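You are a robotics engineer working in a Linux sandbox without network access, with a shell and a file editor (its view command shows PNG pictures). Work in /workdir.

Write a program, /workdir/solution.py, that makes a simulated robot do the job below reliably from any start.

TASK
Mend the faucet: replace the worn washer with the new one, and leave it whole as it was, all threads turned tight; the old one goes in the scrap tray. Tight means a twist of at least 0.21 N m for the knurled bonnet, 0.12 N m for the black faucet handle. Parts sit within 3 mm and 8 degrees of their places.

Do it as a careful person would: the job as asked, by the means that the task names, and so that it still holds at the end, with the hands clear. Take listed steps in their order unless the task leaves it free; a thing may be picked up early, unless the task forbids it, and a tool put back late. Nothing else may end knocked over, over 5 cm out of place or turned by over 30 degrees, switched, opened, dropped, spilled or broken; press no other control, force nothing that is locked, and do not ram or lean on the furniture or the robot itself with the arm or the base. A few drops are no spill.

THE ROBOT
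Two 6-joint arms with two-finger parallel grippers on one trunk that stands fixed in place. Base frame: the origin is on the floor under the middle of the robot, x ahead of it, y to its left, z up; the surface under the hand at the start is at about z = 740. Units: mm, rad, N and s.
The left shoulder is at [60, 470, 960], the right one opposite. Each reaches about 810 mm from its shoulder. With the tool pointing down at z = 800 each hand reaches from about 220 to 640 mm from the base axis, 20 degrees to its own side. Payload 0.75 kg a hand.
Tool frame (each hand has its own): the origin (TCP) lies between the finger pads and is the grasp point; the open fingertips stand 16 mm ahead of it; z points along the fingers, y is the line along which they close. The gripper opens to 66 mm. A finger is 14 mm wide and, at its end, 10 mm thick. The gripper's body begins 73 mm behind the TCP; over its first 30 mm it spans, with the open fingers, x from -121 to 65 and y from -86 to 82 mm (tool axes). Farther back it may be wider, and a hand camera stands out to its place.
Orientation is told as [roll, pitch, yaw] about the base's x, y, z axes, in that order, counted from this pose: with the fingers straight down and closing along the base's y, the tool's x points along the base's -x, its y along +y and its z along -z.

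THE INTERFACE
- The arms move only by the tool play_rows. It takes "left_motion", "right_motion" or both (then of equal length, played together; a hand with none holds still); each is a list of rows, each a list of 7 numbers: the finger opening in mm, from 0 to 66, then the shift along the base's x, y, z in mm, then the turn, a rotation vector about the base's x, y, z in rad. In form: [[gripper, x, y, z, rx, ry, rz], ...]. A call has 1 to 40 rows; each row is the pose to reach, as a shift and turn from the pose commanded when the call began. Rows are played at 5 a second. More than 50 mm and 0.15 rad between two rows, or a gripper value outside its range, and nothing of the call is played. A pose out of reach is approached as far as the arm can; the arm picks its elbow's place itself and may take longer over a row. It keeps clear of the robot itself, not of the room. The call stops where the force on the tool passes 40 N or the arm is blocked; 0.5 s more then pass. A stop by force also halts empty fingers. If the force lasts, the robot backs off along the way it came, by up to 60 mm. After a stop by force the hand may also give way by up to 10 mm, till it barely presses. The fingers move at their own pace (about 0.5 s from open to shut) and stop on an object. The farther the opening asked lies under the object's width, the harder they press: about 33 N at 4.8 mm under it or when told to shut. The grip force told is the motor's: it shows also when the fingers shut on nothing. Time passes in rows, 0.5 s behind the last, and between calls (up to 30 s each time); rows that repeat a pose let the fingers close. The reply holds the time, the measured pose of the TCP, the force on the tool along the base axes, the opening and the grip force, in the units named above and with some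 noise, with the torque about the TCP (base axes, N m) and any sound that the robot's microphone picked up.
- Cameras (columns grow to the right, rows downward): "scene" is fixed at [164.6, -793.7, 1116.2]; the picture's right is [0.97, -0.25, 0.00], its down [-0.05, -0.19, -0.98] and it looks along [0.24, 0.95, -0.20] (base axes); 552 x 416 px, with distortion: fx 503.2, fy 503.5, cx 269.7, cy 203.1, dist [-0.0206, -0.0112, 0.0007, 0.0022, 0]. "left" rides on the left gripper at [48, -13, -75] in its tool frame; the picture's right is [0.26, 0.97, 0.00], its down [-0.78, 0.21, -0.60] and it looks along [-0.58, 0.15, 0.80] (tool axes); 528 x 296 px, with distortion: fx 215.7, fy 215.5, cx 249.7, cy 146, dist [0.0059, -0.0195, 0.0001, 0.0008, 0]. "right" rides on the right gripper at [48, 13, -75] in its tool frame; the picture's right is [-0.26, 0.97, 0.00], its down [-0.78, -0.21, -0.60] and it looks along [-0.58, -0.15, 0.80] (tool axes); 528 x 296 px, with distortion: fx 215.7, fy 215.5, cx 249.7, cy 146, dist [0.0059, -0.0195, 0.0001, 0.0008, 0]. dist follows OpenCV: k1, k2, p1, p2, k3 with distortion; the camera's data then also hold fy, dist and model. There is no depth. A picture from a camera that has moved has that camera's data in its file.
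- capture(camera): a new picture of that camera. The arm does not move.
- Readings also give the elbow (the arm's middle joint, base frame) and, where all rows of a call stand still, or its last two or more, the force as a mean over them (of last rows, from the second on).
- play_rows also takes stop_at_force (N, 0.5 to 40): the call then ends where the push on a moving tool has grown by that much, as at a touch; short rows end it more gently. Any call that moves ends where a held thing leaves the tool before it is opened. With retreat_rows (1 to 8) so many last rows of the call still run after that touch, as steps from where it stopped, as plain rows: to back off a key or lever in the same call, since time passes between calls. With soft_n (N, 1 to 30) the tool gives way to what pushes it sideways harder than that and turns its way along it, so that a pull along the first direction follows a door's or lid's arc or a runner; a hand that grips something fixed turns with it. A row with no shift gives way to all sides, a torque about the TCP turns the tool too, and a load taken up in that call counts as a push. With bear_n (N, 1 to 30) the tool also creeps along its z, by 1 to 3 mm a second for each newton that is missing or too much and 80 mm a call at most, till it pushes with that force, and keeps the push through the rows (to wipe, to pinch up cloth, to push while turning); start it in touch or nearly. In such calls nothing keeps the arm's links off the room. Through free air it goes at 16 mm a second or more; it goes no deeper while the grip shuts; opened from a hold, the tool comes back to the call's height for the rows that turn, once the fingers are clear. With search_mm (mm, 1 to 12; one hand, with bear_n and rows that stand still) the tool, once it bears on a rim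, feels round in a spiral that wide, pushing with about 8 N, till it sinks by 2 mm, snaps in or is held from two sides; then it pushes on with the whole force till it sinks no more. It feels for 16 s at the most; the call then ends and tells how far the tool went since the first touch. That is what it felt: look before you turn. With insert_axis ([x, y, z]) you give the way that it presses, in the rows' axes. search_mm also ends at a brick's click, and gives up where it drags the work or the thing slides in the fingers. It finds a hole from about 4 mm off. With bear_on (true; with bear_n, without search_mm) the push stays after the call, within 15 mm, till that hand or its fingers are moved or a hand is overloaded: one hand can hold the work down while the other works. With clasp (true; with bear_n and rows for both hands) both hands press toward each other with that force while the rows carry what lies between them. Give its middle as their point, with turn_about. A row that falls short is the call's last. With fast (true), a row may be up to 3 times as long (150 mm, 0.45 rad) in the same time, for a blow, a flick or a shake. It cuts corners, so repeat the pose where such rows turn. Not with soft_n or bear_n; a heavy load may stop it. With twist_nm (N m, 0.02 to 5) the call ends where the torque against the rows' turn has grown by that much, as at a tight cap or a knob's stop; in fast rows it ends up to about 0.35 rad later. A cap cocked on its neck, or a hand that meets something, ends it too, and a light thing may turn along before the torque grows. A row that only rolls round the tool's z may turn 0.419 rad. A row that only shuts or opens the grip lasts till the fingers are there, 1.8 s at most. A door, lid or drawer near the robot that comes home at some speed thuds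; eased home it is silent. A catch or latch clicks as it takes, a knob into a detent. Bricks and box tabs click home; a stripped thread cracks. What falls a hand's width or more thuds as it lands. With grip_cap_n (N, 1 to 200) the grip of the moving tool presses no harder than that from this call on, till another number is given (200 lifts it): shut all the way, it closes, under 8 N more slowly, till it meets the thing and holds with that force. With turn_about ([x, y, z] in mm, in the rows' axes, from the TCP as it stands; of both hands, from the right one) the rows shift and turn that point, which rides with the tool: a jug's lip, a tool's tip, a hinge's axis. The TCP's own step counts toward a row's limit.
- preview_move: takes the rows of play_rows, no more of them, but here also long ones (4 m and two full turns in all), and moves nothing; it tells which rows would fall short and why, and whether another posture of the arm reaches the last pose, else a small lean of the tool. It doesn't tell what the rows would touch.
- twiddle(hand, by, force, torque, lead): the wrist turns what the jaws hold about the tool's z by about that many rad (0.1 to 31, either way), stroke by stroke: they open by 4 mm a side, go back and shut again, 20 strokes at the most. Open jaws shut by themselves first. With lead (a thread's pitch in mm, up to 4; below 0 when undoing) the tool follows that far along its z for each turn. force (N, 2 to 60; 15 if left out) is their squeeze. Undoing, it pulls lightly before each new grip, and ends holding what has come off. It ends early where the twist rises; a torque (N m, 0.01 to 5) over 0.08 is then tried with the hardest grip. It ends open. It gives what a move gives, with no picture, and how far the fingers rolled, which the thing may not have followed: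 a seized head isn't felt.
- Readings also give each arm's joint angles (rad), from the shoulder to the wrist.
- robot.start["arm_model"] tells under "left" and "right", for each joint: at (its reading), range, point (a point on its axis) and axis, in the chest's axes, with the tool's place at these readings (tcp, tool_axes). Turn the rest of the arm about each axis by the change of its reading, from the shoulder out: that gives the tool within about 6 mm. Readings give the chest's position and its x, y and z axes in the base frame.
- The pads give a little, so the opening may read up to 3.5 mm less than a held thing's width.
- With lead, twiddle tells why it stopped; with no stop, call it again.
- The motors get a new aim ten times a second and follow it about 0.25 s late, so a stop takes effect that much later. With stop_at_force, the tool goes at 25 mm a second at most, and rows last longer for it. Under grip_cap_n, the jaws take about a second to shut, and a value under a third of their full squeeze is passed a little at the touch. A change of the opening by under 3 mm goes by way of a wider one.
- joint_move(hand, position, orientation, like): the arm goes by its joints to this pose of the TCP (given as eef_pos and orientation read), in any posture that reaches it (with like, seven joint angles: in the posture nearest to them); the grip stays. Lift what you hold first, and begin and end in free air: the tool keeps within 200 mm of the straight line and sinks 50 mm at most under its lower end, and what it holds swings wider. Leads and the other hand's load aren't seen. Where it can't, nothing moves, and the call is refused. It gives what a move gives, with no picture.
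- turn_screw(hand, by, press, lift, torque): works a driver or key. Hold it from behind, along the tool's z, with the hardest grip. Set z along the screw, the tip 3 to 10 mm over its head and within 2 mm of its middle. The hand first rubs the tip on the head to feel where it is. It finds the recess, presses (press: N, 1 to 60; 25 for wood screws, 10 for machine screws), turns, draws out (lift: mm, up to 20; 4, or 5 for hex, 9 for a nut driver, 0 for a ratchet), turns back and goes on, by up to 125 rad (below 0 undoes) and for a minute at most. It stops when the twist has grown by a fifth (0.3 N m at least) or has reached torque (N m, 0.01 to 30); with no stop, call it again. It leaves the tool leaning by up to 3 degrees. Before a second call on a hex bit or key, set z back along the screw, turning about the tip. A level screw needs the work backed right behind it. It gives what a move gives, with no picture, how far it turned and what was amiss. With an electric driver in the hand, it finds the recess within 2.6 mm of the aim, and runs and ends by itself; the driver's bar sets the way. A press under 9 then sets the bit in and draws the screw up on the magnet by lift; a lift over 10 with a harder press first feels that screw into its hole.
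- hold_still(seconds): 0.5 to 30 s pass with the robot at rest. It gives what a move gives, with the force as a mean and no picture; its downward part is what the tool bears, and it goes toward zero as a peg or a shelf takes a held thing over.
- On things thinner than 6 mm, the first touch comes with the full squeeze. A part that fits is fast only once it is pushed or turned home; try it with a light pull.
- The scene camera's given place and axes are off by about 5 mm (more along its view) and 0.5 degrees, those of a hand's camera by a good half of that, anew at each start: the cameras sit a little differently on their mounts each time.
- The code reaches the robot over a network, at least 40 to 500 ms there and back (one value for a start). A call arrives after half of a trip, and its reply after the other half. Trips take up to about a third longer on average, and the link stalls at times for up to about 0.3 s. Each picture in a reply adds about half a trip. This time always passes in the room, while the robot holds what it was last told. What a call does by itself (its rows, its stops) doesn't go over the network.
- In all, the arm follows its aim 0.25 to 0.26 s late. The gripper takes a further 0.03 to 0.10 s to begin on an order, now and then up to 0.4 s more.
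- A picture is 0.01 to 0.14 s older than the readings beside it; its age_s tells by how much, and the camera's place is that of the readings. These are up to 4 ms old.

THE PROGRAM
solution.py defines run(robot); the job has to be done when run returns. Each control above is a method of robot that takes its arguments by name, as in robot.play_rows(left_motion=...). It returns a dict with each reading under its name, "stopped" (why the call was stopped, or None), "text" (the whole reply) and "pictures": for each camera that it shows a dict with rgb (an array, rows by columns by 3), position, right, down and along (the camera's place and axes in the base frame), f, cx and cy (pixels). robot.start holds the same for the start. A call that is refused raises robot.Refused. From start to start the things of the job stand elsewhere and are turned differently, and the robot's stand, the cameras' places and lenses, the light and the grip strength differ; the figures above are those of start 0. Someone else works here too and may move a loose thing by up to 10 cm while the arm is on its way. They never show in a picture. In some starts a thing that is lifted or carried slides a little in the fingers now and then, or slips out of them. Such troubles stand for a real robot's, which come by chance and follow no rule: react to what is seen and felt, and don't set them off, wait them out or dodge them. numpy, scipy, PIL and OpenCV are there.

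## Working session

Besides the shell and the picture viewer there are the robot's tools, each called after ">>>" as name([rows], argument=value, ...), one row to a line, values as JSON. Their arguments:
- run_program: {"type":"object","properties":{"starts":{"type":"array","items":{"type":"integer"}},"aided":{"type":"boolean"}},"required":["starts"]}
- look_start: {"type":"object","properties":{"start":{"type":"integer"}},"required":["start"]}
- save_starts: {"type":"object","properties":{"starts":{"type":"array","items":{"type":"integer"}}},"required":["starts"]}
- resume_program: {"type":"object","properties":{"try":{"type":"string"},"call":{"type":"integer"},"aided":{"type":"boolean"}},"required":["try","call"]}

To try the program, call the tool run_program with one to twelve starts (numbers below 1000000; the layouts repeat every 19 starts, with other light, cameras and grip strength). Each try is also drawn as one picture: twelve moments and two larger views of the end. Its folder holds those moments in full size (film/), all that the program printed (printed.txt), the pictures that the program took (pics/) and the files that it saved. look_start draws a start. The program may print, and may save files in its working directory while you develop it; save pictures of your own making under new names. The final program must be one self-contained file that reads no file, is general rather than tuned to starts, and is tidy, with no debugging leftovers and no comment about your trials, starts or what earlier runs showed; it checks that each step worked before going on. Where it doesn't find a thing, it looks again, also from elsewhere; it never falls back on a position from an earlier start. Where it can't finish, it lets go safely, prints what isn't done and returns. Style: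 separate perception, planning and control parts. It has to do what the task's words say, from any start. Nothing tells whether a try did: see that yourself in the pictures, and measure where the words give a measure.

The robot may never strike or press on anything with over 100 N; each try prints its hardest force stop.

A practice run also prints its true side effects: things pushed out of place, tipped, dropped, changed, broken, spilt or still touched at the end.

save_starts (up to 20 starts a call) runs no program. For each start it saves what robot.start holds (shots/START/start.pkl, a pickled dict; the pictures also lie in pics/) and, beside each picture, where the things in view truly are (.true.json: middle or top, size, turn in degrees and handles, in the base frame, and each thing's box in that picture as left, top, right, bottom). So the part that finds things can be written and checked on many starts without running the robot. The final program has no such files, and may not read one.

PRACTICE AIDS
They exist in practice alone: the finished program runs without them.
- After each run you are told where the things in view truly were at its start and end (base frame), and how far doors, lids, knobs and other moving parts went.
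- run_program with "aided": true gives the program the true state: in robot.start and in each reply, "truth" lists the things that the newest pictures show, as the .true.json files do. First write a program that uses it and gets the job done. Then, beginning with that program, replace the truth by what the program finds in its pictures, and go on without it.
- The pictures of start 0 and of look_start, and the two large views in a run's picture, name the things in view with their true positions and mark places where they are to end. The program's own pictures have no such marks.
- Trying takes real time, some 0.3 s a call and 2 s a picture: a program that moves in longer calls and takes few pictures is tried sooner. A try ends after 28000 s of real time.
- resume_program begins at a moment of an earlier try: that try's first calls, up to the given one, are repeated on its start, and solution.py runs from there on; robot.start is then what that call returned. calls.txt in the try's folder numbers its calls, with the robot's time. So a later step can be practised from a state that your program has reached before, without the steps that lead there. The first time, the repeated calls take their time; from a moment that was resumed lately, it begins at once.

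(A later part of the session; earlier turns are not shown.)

```bash
cd /workdir && cat src/10_geometry* src/20_shapes* src/25_parts*
```

```text
"""Mend a beer faucet: take off handle and bonnet, change the washer, screw all tight again.

The arms' readings are several degrees off and their joints stick, so the program first
calibrates a hand against the faucet's known shape, then does every grasp and insertion
from fresh pictures, with a servo that learns each joint's dead band.

Parts of the file: geometry, shapes, perception, control, planning, the job.
Units: mm, rad, N and s, in the base frame unless something else is said.
"""
from contextlib import suppress
from copy import deepcopy
from dataclasses import dataclass
from functools import cached_property
from itertools import chain, islice, product, repeat
from operator import itemgetter

import cv2
import numpy as np
from scipy.spatial import ConvexHull

# =====================================================================================
# Geometry
# =====================================================================================

X, Y, Z = np.eye(3)
TOOL_DOWN = np.diag([-1.0, 1.0, -1.0])  # the tool's axes at roll = pitch = yaw = 0


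class Trouble(Exception):
    """A step has not worked."""


def unit(vector):
    return vector / (np.linalg.norm(vector, axis=-1, keepdims=True) + 1e-12)


def length(vector):
    return float(np.linalg.norm(vector))


def turn(vector):
    """The rotation matrix of a rotation vector."""
    return cv2.Rodrigues(np.asarray(vector, float))[0]


def turn_vector(matrix):
    """The rotation vector of a rotation matrix."""
    sine = 0.5 * np.array([matrix[2, 1] - matrix[1, 2], matrix[0, 2] - matrix[2, 0], matrix[1, 0] - matrix[0, 1]])
    angle = np.arctan2(length(sine), 0.5 * (np.trace(matrix) - 1))
    return unit(sine) * angle if angle < 3 else cv2.Rodrigues(matrix)[0].ravel()


def wrap(angle):
    return (angle + np.pi) % (2 * np.pi) - np.pi


def heading(vector):
    """The direction of a vector, seen from above."""
    return float(np.arctan2(vector[1], vector[0]))


class Pose:
    """A place p and the axes R (as columns) of one frame in another."""

    def __init__(self, p=(0, 0, 0), R=np.eye(3)):
        self.p = np.array(p, float)
        self.R = np.array(R, float)

    def __matmul__(self, other):
        return Pose(self.p + self.R @ other.p, self.R @ other.R)

    def inverse(self):
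        return Pose(-self.R.T @ self.p, self.R.T)

    def out(self, points):
        """Points of this frame, told in the outer one."""
        return np.asarray(points, float) @ self.R.T + self.p

    def into(self, points):
        """Points of the outer frame, told in this one."""
        return (np.asarray(points, float) - self.p) @ self.R

    def shifted(self, shift):
        return Pose(self.p + shift, self.R)

    def nudged(self, step):
        """Shifted by step[:3] and turned about its own origin by step[3:], in the outer axes."""
        return Pose(self.p + step[:3], turn(step[3:]) @ self.R)

    def step_to(self, other):
        return np.r_[other.p - self.p, turn_vector(other.R @ self.R.T)]

    @property
    def tilt(self):
        """The angle between its z and the outer z."""
        return float(np.arccos(np.clip(self.R[2, 2], -1, 1)))

    @property
    def yaw(self):
        return heading(self.R[:, 0])


def upright(place, yaw=0.0):
    return Pose(place, turn(yaw * Z))


def tool_pose(place, yaw=0.0, lean=0.0):
    """The tool pointing down, its camera looking toward yaw; lean swings the fingers that way too."""
    return Pose(place, turn(yaw * Z) @ turn(-lean * Y) @ TOOL_DOWN)


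class Arm:
    """An arm's chain of six joints, with the errors of its readings as far as they are known."""

    JOINTS = [0, 1, 3, 4, 5, 6]  # the readings hold a seventh joint that does not move
    OFFSET_SPREAD = [0.015, 0.015, 0.02, 0.05, 0.05, 0.06]
    MOUNT_SPREAD = [3.5, 3.5, 3.5, 0.006, 0.006, 0.006]

    def __init__(self, model, chest, camera):
        self.points = chest.out(np.array(model["point"])[self.JOINTS])
        self.axes = unit(np.array(model["axis"])[self.JOINTS] @ chest.R.T)
        self.home = np.array(model["at"])[self.JOINTS]
        self.limits = np.array(model["range"])[self.JOINTS]
        self.tool = chest @ Pose(model["tcp"], nearest_rotation(np.array(model["tool_axes"]).T))
        self.shoulder, elbow, wrist = self.points[[1, 2, 4]]
        self.upper, self.fore = length(elbow - self.shoulder), length(wrist - elbow)
        self.wrist = self.tool.into(wrist)
        self.told_mount = self.tool.inverse() @ camera
        self.errors = np.zeros(12)  # six joint offsets, then the camera's shift and turn on the tool
        self.spread = np.r_[self.OFFSET_SPREAD, self.MOUNT_SPREAD]

    @property
    def mount(self):
        return self.told_mount.nudged(self.errors[6:])

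    def chain(self, angles):
        """The tool's pose at these joint angles, and its shift and turn per radian of each joint."""
        R, shift = np.eye(3), np.zeros(3)
        axes, points = np.empty((6, 3)), np.empty((6, 3))
        for k, (axis, point, angle) in enumerate(zip(self.axes, self.points, angles - self.home)):
            axes[k], points[k] = R @ axis, R @ point + shift
            R = R @ turn(axis * angle)
            shift = points[k] - R @ point
        tool = Pose(shift, R) @ self.tool
        return tool, np.c_[np.cross(axes, tool.p - points), axes].T

    def solve(self, pose, seed):
        """The joint angles next to seed at which the chain ends in pose; None if there are none."""
        angles = np.array(seed, float)
        for _ in range(40):
            tool, rates = self.chain(angles)
            miss = tool.step_to(pose)
            if length(miss[:3]) < 0.01 and length(miss[3:]) < 1e-4:
                return angles
            step = np.linalg.solve(rates, miss)
            angles += step * min(1.0, 0.3 / np.abs(step).max())
        return None

    def true_pose(self, angles):
        return self.chain(angles + self.errors[:6])[0]

    def swivel(self, angle):
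        """The motion of everything that the arm carries when its first joint turns by this angle."""
        R = turn(angle * self.axes[0])
        return Pose(self.points[0] - R @ self.points[0], R)

    def stretch(self, pose):
        """How far the wrist is from the shoulder with the tool at pose, less the most that it can be."""
        return length(pose.out(self.wrist) - self.shoulder) - self.upper - self.fore

    def within_reach(self, pose, pivot, spare=9.0):
        """A pose, leant about a pivot by as little as keeps the arm this far from standing straight."""
        lean = turn(np.clip((self.stretch(pose) + spare) / 190, 0, 0.1) * np.cross(Z, self.inward(pose.p)))
        return Pose(pivot + lean @ (pose.p - pivot), lean @ pose.R)

    def angles_for(self, pose, seed=None):
        """The readings at which the tool truly is at pose, elbow up; None where it does not reach."""
        if self.stretch(pose) > -1.0:
            return None
        angles = self.solve(pose, self.seed(pose) if seed is None else seed + self.errors[:6])
        if angles is None:
            return None
        angles -= self.errors[:6]
        inside = np.all((angles > self.limits[:, 0] + 0.05) & (angles < self.limits[:, 1] - 0.05))
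        return angles if inside and angles[4] > 0.2 else None

    def bearing(self, place):
        """The direction from the shoulder to a place, seen from above."""
        return heading(place - self.shoulder)

    def inward(self, place):
        """The level direction from a place toward the shoulder."""
        return unit((self.shoulder - place) * [1, 1, 0])

    def seed(self, pose):
        """Rough joint angles for a pose: the home posture, swung round to it."""
        swing = wrap(self.bearing(pose.out(self.wrist)) - self.bearing(self.points[4]))
        roll = wrap(Pose(R=pose.R @ TOOL_DOWN).yaw - Pose(R=self.tool.R @ TOOL_DOWN).yaw - swing)
        angles = self.home + [swing * np.sign(self.axes[0, 2]), 0, 0, 0, -0.4, roll * np.sign(self.axes[5, 2])]
        angles[5] = wrap(angles[5])
        return angles


def nearest_rotation(matrix):
    left, _, right = np.linalg.svd(matrix)
    return left @ right


# =====================================================================================
# Shapes
# =====================================================================================
# A solid can hide points from an eye and give its outline as points, tangents and outward
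# directions. Its "look" tells how the outline shows: DARK or BRIGHT against what lies
# behind it, EITHER, or None where the solid only hides other things.

DARK, BRIGHT, EITHER = 1, -1, 0
SKIN = 0.3  # a solid hides only what lies this far behind its surface
SURFACE_MM = 7.0  # spacing of the points that stand for a solid's surface


def spaced(start, end, step):
    count = max(1, int(round(length(end - start) / step)))
    return start + ((np.arange(count) + 0.5) / count)[:, None] * (end - start)


def gathered(pieces):
    """Join (points, tangents, outward) pieces, in which a single direction stands for all points."""
    if not pieces:
        return np.zeros((3, 0, 3))
    return [np.concatenate([np.broadcast_to(piece[k], piece[0].shape) for piece in pieces]) for k in range(3)]


class Hull:
    """The convex hull of some corners."""

    def __init__(self, corners, look=None):
        self.corners, self.look = np.array(corners, float), look
        self.middle = self.corners.mean(0)
        hull = ConvexHull(self.corners)
        self.planes, self.triangles = hull.equations, self.corners[hull.simplices]
        self.edges = [(*np.sort(np.delete(hull.simplices[face], k)), face, other)
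                      for face, others in enumerate(hull.neighbors)
                      for k, other in enumerate(others)
                      if face < other and self.planes[face, :3] @ self.planes[other, :3] < 0.9999]
        self.edges.sort()

    def hides(self, eye, points):
        start = self.planes[:, :3] @ eye + self.planes[:, 3] + SKIN
        rate = (points - eye) @ self.planes[:, :3].T + 1e-12
        cross = -start / rate
        return np.where(rate < 0, cross, 0).max(1, initial=0) < np.where(rate > 0, cross, 1).min(1, initial=1)

    def outline(self, eye, step):
        facing = self.planes[:, :3] @ eye + self.planes[:, 3] > 0
        return gathered([(spaced(self.corners[a], self.corners[b], step), unit(self.corners[b] - self.corners[a]),
                          self.planes[face, :3] + self.planes[other, :3])
                         for a, b, face, other in self.edges if facing[face] != facing[other]])

    @cached_property
    def surface(self):
        lines = [spaced(start, start + (c - b) * length(start - a) / length(b - a), SURFACE_MM)
                 for a, b, c in self.triangles for start in spaced(a, b, SURFACE_MM)]
        return np.concatenate([self.corners] + lines)


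def box(low, high, look=None):
    return Hull([(x, y, z) for x in (low[0], high[0]) for y in (low[1], high[1]) for z in (low[2], high[2])], look)


class Lathe:
    """A convex turned shape: (radius, height) pairs along the z of a frame.

    The outline of an end that is joined to another solid is left out. With creases, the
    rings show also where they lie in front of the shape.
    """

    def __init__(self, profile, look=None, frame=Pose(), joined=(), creases=False):
        self.profile, self.look, self.frame = np.array(profile, float), look, frame
        self.joined, self.creases = joined, creases
        self.middle = frame.out(self.profile[:, 1].mean() * Z)
        slopes = np.diff(self.profile, axis=0)
        self.normals = unit(np.r_[[(0, -1)], np.c_[slopes[:, 1], -slopes[:, 0]], [(0, 1)]])

    def hides(self, eye, points):
        eye = self.frame.into(eye)
        ray = self.frame.into(points) - eye + 1e-9
        hidden = np.zeros(len(ray), bool)
        bottom, top = self.profile[0, 1] + SKIN, self.profile[-1, 1] - SKIN
        for (r0, h0), (r1, h1) in zip(self.profile[:-1], self.profile[1:]):
            ends = np.clip((np.array([[max(h0, bottom)], [min(h1, top)]]) - eye[2]) / ray[:, 2], 0, 1)
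            near, far = ends.min(0), ends.max(0)
            flare = (r1 - r0) / (h1 - h0)
            radius = r0 - SKIN + flare * (eye[2] - h0)
            a = ray[:, 0] ** 2 + ray[:, 1] ** 2 - (flare * ray[:, 2]) ** 2 + 1e-12
            b = ray[:, :2] @ eye[:2] - radius * flare * ray[:, 2]
            along = np.array([near, far, np.clip(-b / a, near, far)])
            hidden |= (far > near) & ((a * along ** 2 + 2 * b * along).min(0) + eye[:2] @ eye[:2] < radius ** 2)
        return hidden

    def outline(self, eye, step):
        eye = self.frame.into(eye)
        bearing, pieces = heading(eye), []
        for k, (radius, height) in enumerate(self.profile):
            if k in self.joined:
                continue
            radial = circle(radius, step)
            points = radius * radial + height * Z
            below, above = [normal[0] * radial + normal[1] * Z for normal in self.normals[k:k + 2]]
            facing = [((eye - points) * normals).sum(1) > 0 for normals in (below, above)]
            edge = facing[0] | facing[1] if self.creases else facing[0] ^ facing[1]
            pieces.append((points[edge], np.cross(Z, radial[edge]), (below + above)[edge]))
        for (r0, h0), (r1, h1), normal in zip(self.profile[:-1], self.profile[1:], self.normals[1:]):
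            cosine = (r0 - (eye[2] - h0) * normal[1] / normal[0]) / (length(eye[:2]) + 1e-9)
            for side in (-1, 1) if abs(cosine) < 1 else ():
                radial = turn((bearing + side * np.arccos(cosine)) * Z)[:, 0]
                start, end = r0 * radial + h0 * Z, r1 * radial + h1 * Z
                pieces.append((spaced(start, end, step), unit(end - start), normal[0] * radial + normal[1] * Z))
        points, tangents, outward = gathered(pieces)
        return self.frame.out(points), tangents @ self.frame.R.T, outward @ self.frame.R.T

    @cached_property
    def surface(self):
        between = [spaced(a, b, SURFACE_MM) for a, b in zip(self.profile, self.profile[1:])]
        rings = [radius * circle(radius, SURFACE_MM) + height * Z for radius, height in np.vstack([self.profile] + between)]
        return self.frame.out(np.concatenate(rings))


class Ring(Lathe):
    """A turned shape with a hole through it, which is narrowest at two (radius, height) rims."""

    def __init__(self, profile, rims, frame):
        super().__init__(profile, EITHER, frame, creases=True)
        self.rims = rims

    def hides(self, eye, points):
        start, ends = self.frame.into(eye), self.frame.into(points)
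        through = np.ones(len(points), bool)
        for radius, height in self.rims:
            along = np.clip((height - start[2]) / (ends[:, 2:] - start[2] + 1e-9), 0, 1)
            through &= np.linalg.norm((start + along * (ends - start))[:, :2], axis=1) < radius + SKIN
        return super().hides(eye, points) & ~through

    def outline(self, eye, step):
        rims = [(circle(radius, step) @ self.frame.R.T, radius, self.frame.out(height * Z)) for radius, height in self.rims]
        return gathered([super().outline(eye, step)] +
                        [(middle + radius * radial, np.cross(self.frame.R[:, 2], radial), -radial)
                         for radial, radius, middle in rims])


def circle(radius, step):
    angles = np.linspace(0, 2 * np.pi, max(8, int(2 * np.pi * radius / step)), endpoint=False)
    return np.c_[np.cos(angles), np.sin(angles), np.zeros_like(angles)]


class Marking:
    """A line that shows in pictures, but has no bulk."""

    surface = np.zeros((0, 3))

    def hides(self, eye, points):
        return np.zeros(len(points), bool)


class Edge(Marking):
    """A stretch, from one share to another, of the straight edge between two corners."""

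    def __init__(self, start, end, outward, look, shares=(0, 1)):
        self.start, self.end = (np.array(start) + share * np.subtract(end, start) for share in shares)
        self.middle, self.outward, self.look = (self.start + self.end) / 2, np.array(outward, float), look

    def outline(self, eye, step):
        return gathered([(spaced(self.start, self.end, step), unit(self.end - self.start), self.outward)])


class Rim(Marking):
    """A circle on a level face, such as a hole's mouth; look is that of its inside."""

    def __init__(self, radius, middle, look):
        self.radius, self.middle, self.look = radius, np.array(middle, float), look

    def outline(self, eye, step):
        radial = circle(self.radius, step)
        return gathered([(self.middle + self.radius * radial, np.cross(Z, radial), radial)] * int(eye[2] > self.middle[2]))


# The faucet's frame has its origin on the table under the stem, and x from the spout to the
# back.

LEVEL_AXIS = Pose((0, 0, 85), turn(np.pi / 2 * Y))
TABLE_Z, STEM_TOP = 740.0, 156.0
STAND = [
    box((0, -50, 0), (100, 50, 4), DARK),  # the plate
    box((59, -30, 3), (70, 30, 119), DARK),  # the upright
    *[Rim(3.7, (x, y, 5), BRIGHT) for x in (10, 90) for y in (-40, 40)],  # screws
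    Lathe([(12, -15), (12, 35.6)], EITHER, LEVEL_AXIS, joined=(0, 1)),  # the body
    Lathe([(16, 35.6), (16, 47.6)], EITHER, LEVEL_AXIS, joined=(1,)),  # the collar
    Lathe([(15, 47.6), (24, 57), (24, 59)], EITHER, LEVEL_AXIS, joined=(0,)),  # the flange
    Lathe([(10.8, 70), (10.8, 106.5)], EITHER, LEVEL_AXIS, joined=(0,)),  # the shank
    Hull([(x, y, z) for y in (-7, 7) for x, z in [(-47, 40), (-33, 36), (-36, 78), (-15, 90), (-15, 72)]]),  # the spout
    Lathe([(10.5, 85), (10.5, 112)]),  # the neck
    Lathe([(4.1, 112), (4.1, STEM_TOP)], EITHER, joined=(0,)),  # the stem
]
LEAFLET_NEAREST, LEAFLET_HEIGHT = 135.0, 280.0
WORKPLACE = np.array([(-240, -295), (LEAFLET_NEAREST, 345)])  # the corners of the table's part where things are sought
TRUNK_FRONT, TRUNK_TOP = 175.0, 890.0  # of the robot's own beam, in the base frame
FINGERTIP = 16.0  # how far the fingertips stand ahead of the TCP


# Tints are measures of a colour in which a thing stands out from the wooden table.
def brightness(rgb):
    return np.log(rgb + 0.04).mean(-1)


def redness(rgb):
    return np.log(rgb + 0.04) @ np.float32([1, -1, 0])


def greyness(rgb):
    return np.log(rgb + 0.04) @ np.float32([-1.6, 1.2, 0.4])


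def dullness(rgb):
    return -np.log(np.maximum(rgb[..., 0] - rgb[..., 2], 0) + 0.08)


# Colours, as the ranges by which tints exceed those of the wood.
STEEL = {dullness: (0.25, 4), greyness: (0.0, 0.95), redness: (-0.38, 0.0)}
WHITE = {greyness: (0.2, 0.95), redness: (-0.38, -0.04)}
BLACK, BROWN, RED = {brightness: (-4, -0.55)}, {brightness: (-2, -0.1), greyness: (-0.6, 0.35)}, {redness: (0.4, 4)}


def handle_solids(z=0.0):
    frame = Pose(z * Z)
    return [Lathe([(11.5, -68), (11.5, -50.3)], EITHER, frame),  # the brass ferrule
            Lathe([(10.6, -50), (13.8, 0)], DARK, frame, joined=(1,)),
            Lathe([(13.7, -1.5), (13.8, 0), (13, 3.2), (8, 7)], EITHER, frame, joined=(0,))]  # the glossy top


def bonnet_solids(z=0.0):
    return [Ring([(14.65, -9.75), (14.5, 6.9), (13.8, 9.75)], [(11.8, -9.75), (5.3, 9.3)], Pose(z * Z))]


def washer_solids(top):
    return [Ring([(10.2, -4), (top, 4)], [(4.6, -2.5), (5.1, 2.9)], Pose())]


@dataclass
class Guise:
    """A way in which a thing may rest on the table, and what it is then sought by."""

    rests: list  # the poses that it can have at a place
    face: list  # its outline in its tint
    patch: np.ndarray  # points at which it has its colour
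    ends: tuple = (Pose(),)  # the turns of it that leave this outline much as it is
    faint: float = 0.0  # an allowance for an outline that shows badly


@dataclass(eq=False)
class Kind:
    """A kind of loose thing."""

    name: str
    solids: list
    tint: object  # the tint in which it stands out
    colour: dict
    guises: list


@dataclass(eq=False)
class Part(Kind):
    """A part of the faucet. Its frame has its origin on its axis, where the fingers pinch it."""

    foot: float  # how far its foot is under its origin
    seat: float  # the height of its foot on the faucet
    grip: float  # the height of the TCP over its foot
    width: float  # the opening that the fingers read on it
    steady: float = 0.6  # the tilt from which it still falls back onto its foot
    hollow: float = 0.0  # how far the stem goes into it before meeting its narrow hole
    thread: float = 0.0  # how far it rises as it is screwed off
    twist: float = 0.0  # the torque with which it is tightened

    @property
    def height(self):
        return self.foot + max(solid.surface[:, 2].max(initial=0) for solid in self.solids)

    @property
    def seated(self):
        return Pose((self.seat + self.foot) * Z)


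def turned_round(count, period, rest=Pose()):
    return [upright((0, 0, 0), period * k / count) @ rest for k in range(count)]


def washer_guise(look, heights):
    return Guise([Pose(z * Z) for z in heights], [Lathe([(10, -4), (10, 4)], look)], 7.5 * circle(7.5, 2) + 4 * Z)


EITHER_END = (Pose(), Pose(R=turn(np.pi * X)))
TRAY_WALLS = [box((side * 51, -41, 0), (side * 54, 41, 22), EITHER) for side in (-1, 1)] + [
    box((-54, side * 38, 0), (54, side * 41, 22), EITHER) for side in (-1, 1)]
TRAY_GUISE = Guise(turned_round(14, np.pi), [box((-54, -41, 0), (54, 41, 22), BRIGHT)], 30 * circle(30, 6) + 10 * Z)
HANDLE_FACE, HANDLE_PATCH = [Lathe([(10.6, -50), (13.8, 0), (10, 6)], DARK)], 5 * circle(5, 2) - 25 * Z
HANDLE_GUISES = [Guise([Pose(68 * Z)], HANDLE_FACE, HANDLE_PATCH),
                 Guise(turned_round(24, 2 * np.pi, Pose(13.8 * Z, turn(1.54 * Y))), HANDLE_FACE, HANDLE_PATCH,
                       (Pose(), Pose(-43 * Z, turn(np.pi * X))))]
BONNET_GUISES = [Guise([Pose(9.75 * Z)], [Rim(14.2, 9.75 * Z, BRIGHT)], 10 * circle(10, 2) + 9.75 * Z, EITHER_END),
                 Guise(turned_round(10, np.pi, Pose(14.65 * Z, turn(np.pi / 2 * Y))),
                       [box((-12, -12, -9.75), (-7, 12, 9.75), BRIGHT)], 6 * circle(6, 2), EITHER_END, faint=0.2)]

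TRAY = Kind("scrap tray", TRAY_WALLS, redness, RED, [TRAY_GUISE])
HANDLE = Part("handle", handle_solids(), brightness, BLACK, HANDLE_GUISES,
              foot=68, seat=140, grip=35, width=26.4, steady=0.12, thread=4.7, twist=0.36)
BONNET = Part("bonnet", bonnet_solids(), dullness, STEEL, BONNET_GUISES,
              foot=9.75, seat=104, grip=17, width=28.3, hollow=14, thread=3.8, twist=0.42)
WORN_WASHER = Part("worn washer", washer_solids(9.9), brightness, BROWN, [washer_guise(DARK, [4])],
                   foot=4, seat=112, grip=17, width=18.5)
NEW_WASHER = Part("new washer", washer_solids(10.17), greyness, WHITE, [washer_guise(BRIGHT, [4, 16])],
                  foot=4, seat=112, grip=16.5, width=18.5)
WHOLE_FAUCET = STAND + bonnet_solids(BONNET.seated.p[2]) + handle_solids(HANDLE.seated.p[2])


def finger_solids(opening):
    """Both fingers in the tool's frame, with those of their edges that show well to the hand's camera."""
    solids = []
    for side in (-1, 1):
        def placed(corners):
            return (np.array(corners) + opening / 2 * Y) * [1, side, 1]

        near_tip, far_tip = tip = placed([(9.2, 0.55, 15.3), (-0.3, -0.06, 13.5)])
        near_waist, far_waist, _ = waist = placed([(16.05, 16.7, -20), (-12.4, 3.36, -20), (18.5, 1, -20)])
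        root = placed([(-19, 3, -45), (-13, 2, -55), (30, 5, -50), (26, 22, -48), (-8, 18, -55)])
        drum = placed([(x, y, z) for y in (9, 50) for x, z in [(30, -50), (38, -63), (30, -72), (-15, -72), (-13, -55)]])
        solids += [Hull(np.r_[tip, waist]), Hull(np.r_[waist, root]), Hull(drum),
                   Edge(near_tip, near_waist, (1, side, 1), DARK, (0.08, 0.8)), Edge(near_tip, far_tip, Z, DARK),
                   Edge(far_tip, far_waist, (-1, -side, 0), DARK, (0.1, 1))]
    return solids
```

```bash
cd /workdir && cat src/30_vision* src/40_finding*
```

```text
# =====================================================================================
# Perception: fitting shapes to pictures
# =====================================================================================

SAMPLE_PX = 3.0  # spacing of the outline points in a picture
EDGE_NOISE_PX = 0.9
RANDOM = np.random.default_rng(0)


class Body:
    """A thing at rest, in the room or (held) in the tool's frame, with its pose and how well that is known."""

    def __init__(self, solids, pose, spread=(0, 0, 0, 0, 0, 0), held=False):
        self.solids, self.guess, self.held = solids, pose, held
        self.spread = np.maximum(np.array(spread, float), 1e-6)
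        self.errors = np.zeros(6)

    @property
    def pose(self):
        return self.guess.nudged(self.errors)

    def move(self, motion):
        self.guess, self.errors = motion @ self.pose, np.zeros(6)

    @property
    def surface(self):
        return self.pose.out(np.concatenate([solid.surface for solid in self.solids]))

    @property
    def bottom(self):
        return self.surface[:, 2].min()


def picture_pose(picture):
    axes = np.array([picture["right"], picture["down"], picture["along"]], float).T
    return Pose(picture["position"], nearest_rotation(axes))


class Shot:
    """A picture and the bodies that it may show; errors is the camera's own slack in it."""

    HAND_SLACK = [0.3, 0.3, 0.3, 0.0015, 0.0015, 0.0015]
    FIXED_SLACK = [5.0, 5.0, 5.0, 0.009, 0.009, 0.009]

    def __init__(self, picture, bodies, arm=None, angles=None, opening=None):
        self.picture, self.opening = picture, opening
        self.rgb = np.asarray(picture["rgb"], np.float32) / 255
        self.smooth = cv2.GaussianBlur(self.rgb, (0, 0), 0.7)
        self.size = np.array(self.rgb.shape[1::-1])
        self.focus = np.array([picture["f"], picture.get("fy", picture["f"])])
        self.middle = np.array([picture["cx"], picture["cy"]])
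        self.distortion = np.array(picture.get("dist", np.zeros(5)), float)
        self.told = picture_pose(picture)
        self.arm, self.angles = arm, angles
        self.fingers = Body(finger_solids(opening), Pose(), held=True) if arm else None
        self.bodies = list(bodies) + ([self.fingers] if arm else [])
        self.errors, self.spread = np.zeros(6), np.array(self.HAND_SLACK if arm else self.FIXED_SLACK)
        self.matches = {}

    @property
    def camera(self):
        if self.arm is None:
            return self.told.nudged(self.errors)
        return (self.arm.true_pose(self.angles) @ self.arm.mount).nudged(self.errors)

    def relation(self, body):
        """A body's pose in the camera's frame."""
        return (self.arm.mount if body.held else self.camera).inverse() @ body.pose

    def pixels(self, points):
        """Where points of the camera's frame show; those far out of view land far outside the picture."""
        flat = points[..., :2] / np.maximum(points[..., 2:], 1e-3)
        x, y = np.clip(flat[..., 0], -1.6, 1.6), np.clip(flat[..., 1], -1.6, 1.6)
        k1, k2, p1, p2, k3 = self.distortion
        square = np.minimum(x * x + y * y, 2.6)
        bulge = square * (k1 + square * (k2 + square * k3))
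        flat = flat + np.stack([x * bulge + 2 * p1 * x * y + p2 * (square + 2 * x * x),
                                y * bulge + 2 * p2 * x * y + p1 * (square + 2 * y * y)], -1)
        return flat * self.focus + self.middle

    def inside(self, pixels, margin=2):
        return np.all((pixels >= margin) & (pixels <= self.size - 1 - margin), -1)

    def hidden(self, points, bodies=None, dark_only=False):
        """Which points of the camera's frame lie behind one of the bodies."""
        hidden = np.zeros(len(points), bool)
        for body in self.bodies if bodies is None else bodies:
            relation = self.relation(body)
            eye, local = relation.into(np.zeros(3)), relation.into(points)
            for solid in body.solids:
                if not dark_only or solid.look == DARK or body is self.fingers:
                    hidden |= solid.hides(eye, local)
        return hidden

    def outline(self, body, among=None):
        """The visible outline of a body: points in its frame, outward normals in the picture, and looks."""
        relation = self.relation(body)
        eye = relation.into(np.zeros(3))
        shown = [solid for solid in body.solids if solid.look is not None]
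        pieces = [solid.outline(eye, SAMPLE_PX * length(eye - solid.middle) / self.focus[0]) for solid in shown]
        points, tangents, outward = gathered(pieces)
        looks = np.concatenate([np.full(len(piece[0]), solid.look) for piece, solid in zip(pieces, shown)])
        seen, tangents, outward = relation.out(points), tangents @ relation.R.T, outward @ relation.R.T
        across = unit(np.cross(seen, tangents))
        across *= np.sign((across * outward).sum(1, keepdims=True))
        along = self.pixels(seen + 0.1 * tangents) - self.pixels(seen)
        normals = unit(along[:, ::-1] * [1, -1])
        normals *= np.sign(((self.pixels(seen + 0.1 * across) - self.pixels(seen)) * normals).sum(1, keepdims=True))
        beside = across * 2.0 * seen[:, 2:] / self.focus[0]
        others = [other for other in (self.bodies if among is None else among) if other is not body]
        good = (seen[:, 2] > 5) & ~self.hidden(seen, [body] + others)
        good &= ~self.hidden(0.98 * (seen + beside), others) & ~self.hidden(0.98 * (seen - beside), others)
        good &= (looks != DARK) | ~self.hidden(5 * (seen + beside), [body] + others, dark_only=True)
        return points[good], normals[good], looks[good]

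    def match(self, body, reach):
        """Seek the picture's edge within reach pixels of each outline point."""
        points, normals, looks = self.outline(body)
        pixels = self.pixels(self.relation(body).out(points))
        keep = self.inside(pixels, 3)
        points, normals, looks, pixels = points[keep], normals[keep], looks[keep], pixels[keep]
        if not len(points):
            self.matches[body] = Matches(points, pixels, normals, np.zeros(0))
            return
        steps = np.arange(-reach - 1, reach + 1.01, 0.5)
        line = pixels[:, None] + steps[:, None] * normals[:, None]
        tangents = normals[:, None, ::-1] * [1, -1]
        profile = sum(sample(self.smooth, line + shift * tangents) for shift in (-1, 0, 1)) / 3
        slope, steps = profile[:, 2:] - profile[:, :-2], steps[1:-1]
        strength = np.where(looks[:, None] == EITHER, np.linalg.norm(slope, axis=2),
                            looks[:, None] * slope.sum(2) / np.sqrt(3))
        contrast = strength / (profile[:, 1:-1].mean(2) + 0.04)
        peak = (strength[:, 1:-1] >= strength[:, :-2]) & (strength[:, 1:-1] > strength[:, 2:])
        merit = peak * np.minimum(contrast[:, 1:-1], 0.6) * np.exp(-0.5 * (steps[1:-1] / (0.8 * reach)) ** 2)
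        rows, best = np.arange(len(points)), merit.argmax(1) + 1
        before, at, after = (strength[rows, best + k] for k in (-1, 0, 1))
        offset = steps[best] + 0.25 * np.clip((before - after) / np.minimum(before - 2 * at + after, -1e-9), -2, 2)
        weights = np.clip((contrast[rows, best] - 0.04) / 0.15, 0, 1) * (merit.max(1) > 0)
        self.matches[body] = Matches(points, pixels + offset[:, None] * normals, normals, weights)

    def rates(self, body, points):
        """Where a body's points show, and how they move in the picture with each estimate's errors."""
        camera = self.arm.mount if body.held else self.camera
        places = body.pose.out(points)
        seen = camera.into(places)
        pixels = self.pixels(seen)
        per_mm = np.stack([self.pixels(seen + 0.01 * axis) - pixels for axis in camera.R], -1) / 0.01

        def about(pivot):
            return np.concatenate([per_mm, np.cross((places - pivot)[:, None], per_mm)], -1)

        rates, by_camera = {body: about(body.pose.p)}, -about(camera.p)
        if body.held:
            rates[self.arm] = np.concatenate([np.zeros_like(by_camera), by_camera], -1)
            return pixels, rates
        rates[self] = by_camera
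        if self.arm:
            tool, by_joint = self.arm.chain(self.angles + self.arm.errors[:6])
            rates[self.arm] = np.concatenate([-about(tool.p) @ by_joint, by_camera @ np.kron(np.eye(2), tool.R)], -1)
        return pixels, rates

    def misses(self, body):
        matches = self.matches[body]
        return ((self.pixels(self.relation(body).out(matches.points)) - matches.pixels) * matches.normals).sum(1)

    def support(self, body):
        """How many of a body's outline points lie on an edge, and how many there are."""
        weights = self.matches[body].weights
        return float((weights * (np.abs(self.misses(body)) < 1.0)).sum()), len(weights)

    def evidence(self, body):
        """How much of the picture's edges a body's outline explains; what it covers twice counts once."""
        matches = self.matches[body]
        fits = matches.weights * np.exp(-self.misses(body) ** 2)
        near = np.linalg.norm(matches.pixels[:, None] - matches.pixels, axis=2) / SAMPLE_PX
        return float((fits / np.maximum(1, np.maximum(1 - near, 0).sum(1)) - 0.2).sum())

    def mask(self, bodies, margin=3):
        """Which pixels show one of these bodies, or lie close beside it."""
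        mask = np.zeros(self.size[::-1], np.uint8)
        for body in bodies:
            for solid in body.solids:
                points = self.relation(body).out(solid.surface)
                pixels = np.clip(self.pixels(points[points[:, 2] > 2]), -4000, 4000)
                if len(pixels):
                    cv2.fillConvexPoly(mask, cv2.convexHull(pixels.round().astype(np.int32)), 1)
        return cv2.dilate(mask, np.ones((2 * margin + 1,) * 2, np.uint8)) > 0

    def visible(self, places):
        """Where places in the room show in the picture, and which of them are in sight."""
        seen = self.camera.into(places)
        pixels = self.pixels(seen)
        return pixels, self.inside(pixels) & (seen[:, 2] > 0) & ~self.hidden(seen)


def gradients(levels, blur, mask):
    """The gradients of one or two levels of a picture, capped in strength and left blank under a mask."""
    field = np.concatenate([np.stack(np.gradient(cv2.GaussianBlur(level, (0, 0), blur))[::-1], -1) for level in levels], -1)
    return field / np.maximum(np.linalg.norm(field, axis=-1, keepdims=True), 0.2 / blur) * ~mask[..., None]


class Matches:
    def __init__(self, points, pixels, normals, weights):
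        self.points, self.pixels, self.normals, self.weights = points, pixels, normals, weights


def sample(image, pixels):
    """The image's values at a two-dimensional array of pixel places."""
    pixels = np.asarray(pixels, np.float32)
    return np.concatenate([cv2.remap(image, part[..., 0], part[..., 1], cv2.INTER_LINEAR)
                           for part in np.array_split(pixels, len(pixels) // 30000 + 1)])


def edge_scores(field, pixels, normals, looks):
    """How well each trial's outline points (trials x points x 2) lie on fitting edges, from -1 to 1."""
    across = (sample(field, pixels).reshape(*pixels.shape[:2], -1, 2) * normals[:, None]).sum(-1)
    return np.where(looks == EITHER, 0.6 * (np.linalg.norm(across, axis=-1) - 0.2), looks * across[..., 0]).mean(-1)


class Fit:
    """A least-squares estimate of bodies' poses, and perhaps of an arm's errors, from the edges in shots."""

    def __init__(self, free):
        self.free, self.shots, self.sought = list(free), [], {}

    def slices(self):
        ends = np.cumsum([len(item.errors) for item in self.free + self.shots])
        return {item: slice(end - len(item.errors), end) for item, end in zip(self.free + self.shots, ends)}, ends[-1]

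    def jacobian(self, shot, body, points):
        slices, count = self.slices()
        pixels, rates = shot.rates(body, points)
        jacobian = np.zeros((len(points), 2, count))
        for item in rates.keys() & slices.keys():
            jacobian[:, :, slices[item]] = rates[item]
        return pixels, jacobian

    def equations(self, tolerance):
        items = self.free + self.shots
        stiffness = np.concatenate([item.spread for item in items]) ** -2.0
        matrix, pull = np.diag(stiffness), -stiffness * np.concatenate([item.errors for item in items])
        for shot in self.shots:
            for body, matches in shot.matches.items():
                if body in self.sought[shot] and len(matches.points):
                    pixels, jacobian = self.jacobian(shot, body, matches.points)
                    misses = ((pixels - matches.pixels) * matches.normals).sum(1)
                    rows = np.einsum("ni,nij->nj", matches.normals, jacobian)
                    weights = matches.weights / (1 + (misses / tolerance) ** 2) / EDGE_NOISE_PX ** 2
                    matrix += rows.T @ (rows * weights[:, None])
                    pull -= rows.T @ (misses * weights)
        return matrix, pull

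    def apply(self, step):
        for item, part in self.slices()[0].items():
            item.errors = item.errors + step[part]

    def refine(self, shots, reaches=(4, 3, 2, 2)):
        for reach in reaches:
            for shot in shots:
                for body in self.sought[shot]:
                    shot.match(body, reach)
            for _ in range(2):
                self.apply(np.linalg.solve(*self.equations(0.3 * reach)))

    def snap(self, shot, body, tint, trials=20000):
        """Jump to the likely estimate under which a body's outline lies best on a shot's edges."""
        among = [other for other in shot.bodies if other is not shot.fingers]
        points, normals, looks = (part[::2] for part in shot.outline(body, among))
        pixels, jacobian = self.jacobian(shot, body, points)
        keep = shot.inside(pixels, -40)
        if keep.sum() < 6:
            return
        pixels, jacobian, normals, looks = pixels[keep], jacobian[keep], normals[keep], looks[keep]
        root = np.linalg.cholesky(np.linalg.inv(self.equations(1.0)[0]))
        left, sizes, right = np.linalg.svd((jacobian @ root).reshape(-1, len(root)), full_matrices=False)
        modes = (left[:, :6] * sizes[:6]).T.astype(np.float32)
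        spreads = sizes[:6] / np.sqrt(len(pixels))
        if spreads[0] < 1.0:
            return
        mask = shot.mask([shot.fingers] if shot.arm and body is not shot.fingers else [])

        def scores(draws, blur):
            trial = pixels.astype(np.float32) + (draws.astype(np.float32) @ modes).reshape(len(draws), -1, 2)
            field = gradients([tint(shot.smooth)], blur, mask)
            return edge_scores(field, trial, normals, looks) - 0.002 * (draws ** 2).sum(1)

        draws = 1.4 * RANDOM.standard_normal((int(min(trials, 300 * spreads[0] * spreads[1] + 300)), 6))
        for blur, jitter in ((2.5, 2.0), (1.6, 1.2), (1.2, 0.6)):
            draws = np.repeat(draws[np.argsort(-scores(draws, blur))[:40]], 60, axis=0)
            draws += RANDOM.standard_normal(draws.shape) * np.minimum(jitter / (spreads + 1e-9), 0.5)
        self.apply(root @ right[:6].T @ draws[scores(draws, 1.2).argmax()])

    def add(self, shot, body, tint=None):
        """Seek a body in a shot: close to where it is expected or, with a tint to go by, wherever it is likely."""
        if shot not in self.shots:
            self.shots.append(shot)
            self.sought[shot] = []
        if tint:
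            self.snap(shot, body, tint)
        self.sought[shot].append(body)
        self.refine([shot])

    def support(self, body):
        """The share of a body's outline that lies on edges, over all shots."""
        counts = np.array([shot.support(body) for shot in self.shots if body in self.sought[shot]]).sum(0)
        return counts[0] / max(counts[1], 10)
# =====================================================================================
# Perception: finding things
# =====================================================================================

FAUCET_SCORE = 0.33  # the least edge score at which the faucet counts as seen
THING_MERIT = 1.05  # the least sum of edge score, support and evidence at which a loose thing does
score_of = itemgetter(0)


def grid(middle, radius, step):
    """Level places in a square round a middle."""
    steps = np.arange(-radius + step / 2, radius, step)
    return middle + np.stack(np.meshgrid(steps, steps, [0.0]), -1).reshape(-1, 3)


def slide(shot, field, body, shifts, among=()):
    """The edge scores of a body's outline under each of some shifts, and where the outline then shows."""
    points, normals, looks = (part[::len(part) // 100 + 1] for part in shot.outline(body, among))
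    if len(points) < 6:
        return np.zeros(len(shifts)), np.zeros((len(shifts), 1, 2))
    relation = shot.relation(body)
    pixels = shot.pixels(np.float32(relation.out(points) + (shifts @ body.pose.R @ relation.R.T)[:, None]))
    return edge_scores(field, pixels, normals, looks), pixels


def search(shot, level, mask, solids, rests, middle, radius, blur):
    """Slide a shape over a level square, in each rest; (score, pose) of where it fits the shot, the best first."""
    field, camera, found = gradients([level], blur, mask), shot.camera, []
    tile = 2 * radius / np.ceil(2 * radius / (0.25 * length(camera.p - middle)))
    for centre in grid(middle, radius, tile):
        if not shot.inside(shot.pixels(camera.into(centre)), -30):
            continue
        shifts = grid(np.zeros(3), tile / 2, 1.2 * blur * length(camera.p - centre) / shot.focus[0])
        for rest in rests:
            scores, pixels = slide(shot, field, Body(solids, rest.shifted(centre)), shifts)
            in_sight = sample(np.float32(~mask), pixels[None, scores.argmax()]).mean()
            found.append((float(scores.max() / max(in_sight, 0.6)), rest.shifted(centre + shifts[scores.argmax()])))
    return sorted(found, key=score_of, reverse=True)


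def spot_faucet(shot):
    """The whole faucet, roughly, wherever it stands on the table before the robot; None if it is not seen."""
    rests = [upright((0, 0, 0), yaw) for yaw in (-0.3, 0, 0.3)]
    found = search(shot, brightness(shot.smooth), shot.mask(shot.bodies), WHOLE_FAUCET, rests,
                   np.array([430, 0, TABLE_Z]), 300, 1.6)
    if found and found[0][0] > FAUCET_SCORE:
        return Body(WHOLE_FAUCET, found[0][1], (20, 20, 5, 0, 0, 0.1))


def wood_level(shot, level, faucet):
    """A tint's level on the bare table."""
    pixels, seen = shot.visible(grid(faucet.out((-40, 0, 0)), 180, 15))
    return np.median(sample(level, pixels[None, seen]) if seen.sum() > 20 else level)


def has_colour(shot, colour, places, faucet):
    pixels, seen = shot.visible(places)

    def excess(tint):
        level = tint(shot.smooth)
        return np.median(sample(level, pixels[None, seen])) - wood_level(shot, level, faucet)

    return seen.mean() > 0.3 and all(low < excess(tint) < high for tint, (low, high) in colour.items())


def candidates(shot, kind, guise, faucet, middle, radius):
    """The (score, pose) of what has a thing's outline and colour on the table round middle, the best first."""
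    level = kind.tint(shot.smooth)
    wood = wood_level(shot, level, faucet)
    level = np.minimum(level, wood + 0.2) if guise.face[0].look == DARK else np.maximum(level, wood - 0.2)
    middle = np.r_[middle[:2], faucet.p[2]]
    size = np.ptp(Body(kind.solids, Pose()).surface[:, 0]) * shot.focus[0] / length(shot.camera.p - middle)
    blur = np.clip(size / 18, 1.1, 3)
    for score, pose in search(shot, level, shot.mask(shot.bodies, 2), guise.face, guise.rests, middle, radius, blur):
        at_work = np.all(np.prod(faucet.into(pose.p)[:2] - WORKPLACE, axis=0) < 0)
        if score > 0.3 and at_work and has_colour(shot, kind.colour, pose.out(guise.patch), faucet):
            yield score, pose


def spot(shots, kind, faucet, middle, radius, axis=Z):
    """A thing of this kind on the table round middle, whose axis is likely this one; None if none is seen."""
    trials = [(THING_MERIT, None)]
    for shot, guise in product(shots, kind.guises):
        likely = islice(candidates(shot, kind, guise, faucet, middle, radius), 6 // len(shots))
        for (score, pose), end in product(likely, guise.ends):
            body = Body(kind.solids, pose @ end, (10, 10, 1.2, 0, 0, 0.1))
            fit = Fit([body])
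            for each in shots:
                fit.add(each, body)
            merit = score + fit.support(body) + np.mean([each.evidence(body) for each in shots]) / 40
            trials.append((merit + guise.faint - 0.08 * (1 - axis @ body.pose.R[:, 2]), body))
    return max(trials, key=score_of)[1]


def holds_scrap(shot, tray):
    """Whether something of a washer's size lies on the red floor of the tray."""
    pixels, seen = shot.visible(tray.out([(x, y, 8) for x in range(-46, 47, 2) for y in range(-34, 35, 2)]))
    level = sample(redness(shot.smooth), pixels[None])[0][seen]
    return seen.mean() > 0.5 and (level < 0.55 * np.median(level)).sum() > 25


def is_over_tray(shot, faucet, place):
    """Whether the shot shows only the tray's red round a place."""
    pixels, seen = shot.visible(place + 20 * circle(20, 2))
    level = redness(shot.smooth)
    return seen.mean() > 0.3 and np.mean(sample(level, pixels[None, seen]) > wood_level(shot, level, faucet) + 0.25) > 0.9


def is_bare(shot, faucet, place, radius, least_seen):
    """Whether the shot shows nothing but wood within radius of a place, and at least a share of that."""
    places = grid(place, radius, 3.0)
    pixels, seen = shot.visible(places[np.linalg.norm(places - place, axis=1) < radius])
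    seen &= sample(np.float32(shot.mask([body for body in shot.bodies if body.held], 8)), pixels[None])[0] == 0
    odd = np.zeros(len(seen), bool)
    for tint, limit in ((redness, 0.09), (greyness, 0.33), (brightness, -0.9)):
        level = cv2.GaussianBlur(tint(shot.smooth), (0, 0), 1.0)
        odd |= (sample(level, pixels[None])[0] - wood_level(shot, level, faucet)) / limit > 1
    return seen.mean() >= least_seen and odd[seen].sum() < 0.04 * len(seen)


def place_camera(wide, narrow):
    """Learn roughly where a hand's camera sits, from what changes in its picture as the fingers close in."""
    change = np.abs(np.log(wide.smooth + 0.04) - np.log(narrow.smooth + 0.04)).max(2, keepdims=True)
    rgb = np.repeat(np.interp(change, (0.2, 0.9), (200, 50)), 3, axis=2)
    shot = Shot({**narrow.picture, "rgb": rgb}, [], narrow.arm, narrow.angles, narrow.opening)
    Fit([shot.arm]).add(shot, shot.fingers, brightness)


def spot_held(shot, part, guess):
    """How a part sits in the fingers, which centre it but let it slide and pivot; None if it is not seen there."""
    def fitted(pose, spread, head_start=0):
        body = Body(part.solids, pose, spread, held=True)
        Fit([body]).add(shot, body)
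        return shot.evidence(body) + head_start, body

    def slid(cant, pivot):
        body = Body(part.solids, guess.nudged(np.r_[0, 0, 0, cant, pivot, 0]), held=True)
        scores = slide(shot, field, body, shifts, [shot.fingers])[0] - (shifts ** 2).sum(1) / 16000 - pivot ** 2 / 20
        return scores.max(), body.pose.shifted(shifts[scores.argmax()])

    field = gradients([brightness(shot.smooth), 0.7 * greyness(shot.smooth)], 1.0, shot.mask([]))
    shifts = np.array([(x, 0, z) for x in np.arange(-10, 10.1, 0.5) for z in range(-10, 19)])
    trials = [fitted(guess, (1, 0.6, 1, 0.015, 0.02, 0), head_start=7)]
    for cant in (0, 0.03, -0.03):
        moved = sorted((slid(cant, pivot) for pivot in np.arange(-0.5, 0.5, 1.2 / max(part.foot, 17))), key=score_of)
        trials += [fitted(pose, (2, 1, 2, 0.02, 0.05, 0)) for _, pose in moved[-6:]]
        body = max(trials, key=score_of)[1]
        found, count = shot.support(body)
        if found > 0.6 * count:
            break
    return body if found > 0.45 * count else None


def height_over_seat(shot, part, faucet):
    """How far a part on the stem is above its seat; None if it is not seen there."""
    stand = Body(STAND, faucet, (1, 1, 1, 0, 0, 0))
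    body = Body(part.solids, faucet @ part.seated, (1, 1, 4, 0, 0, 0))
    shot.bodies = [stand, body, shot.fingers]
    fit = Fit([stand, body])
    fit.add(shot, stand)
    fit.add(shot, body, brightness)
    return body.errors[2] - stand.errors[2] if fit.support(body) > 0.3 else None
```

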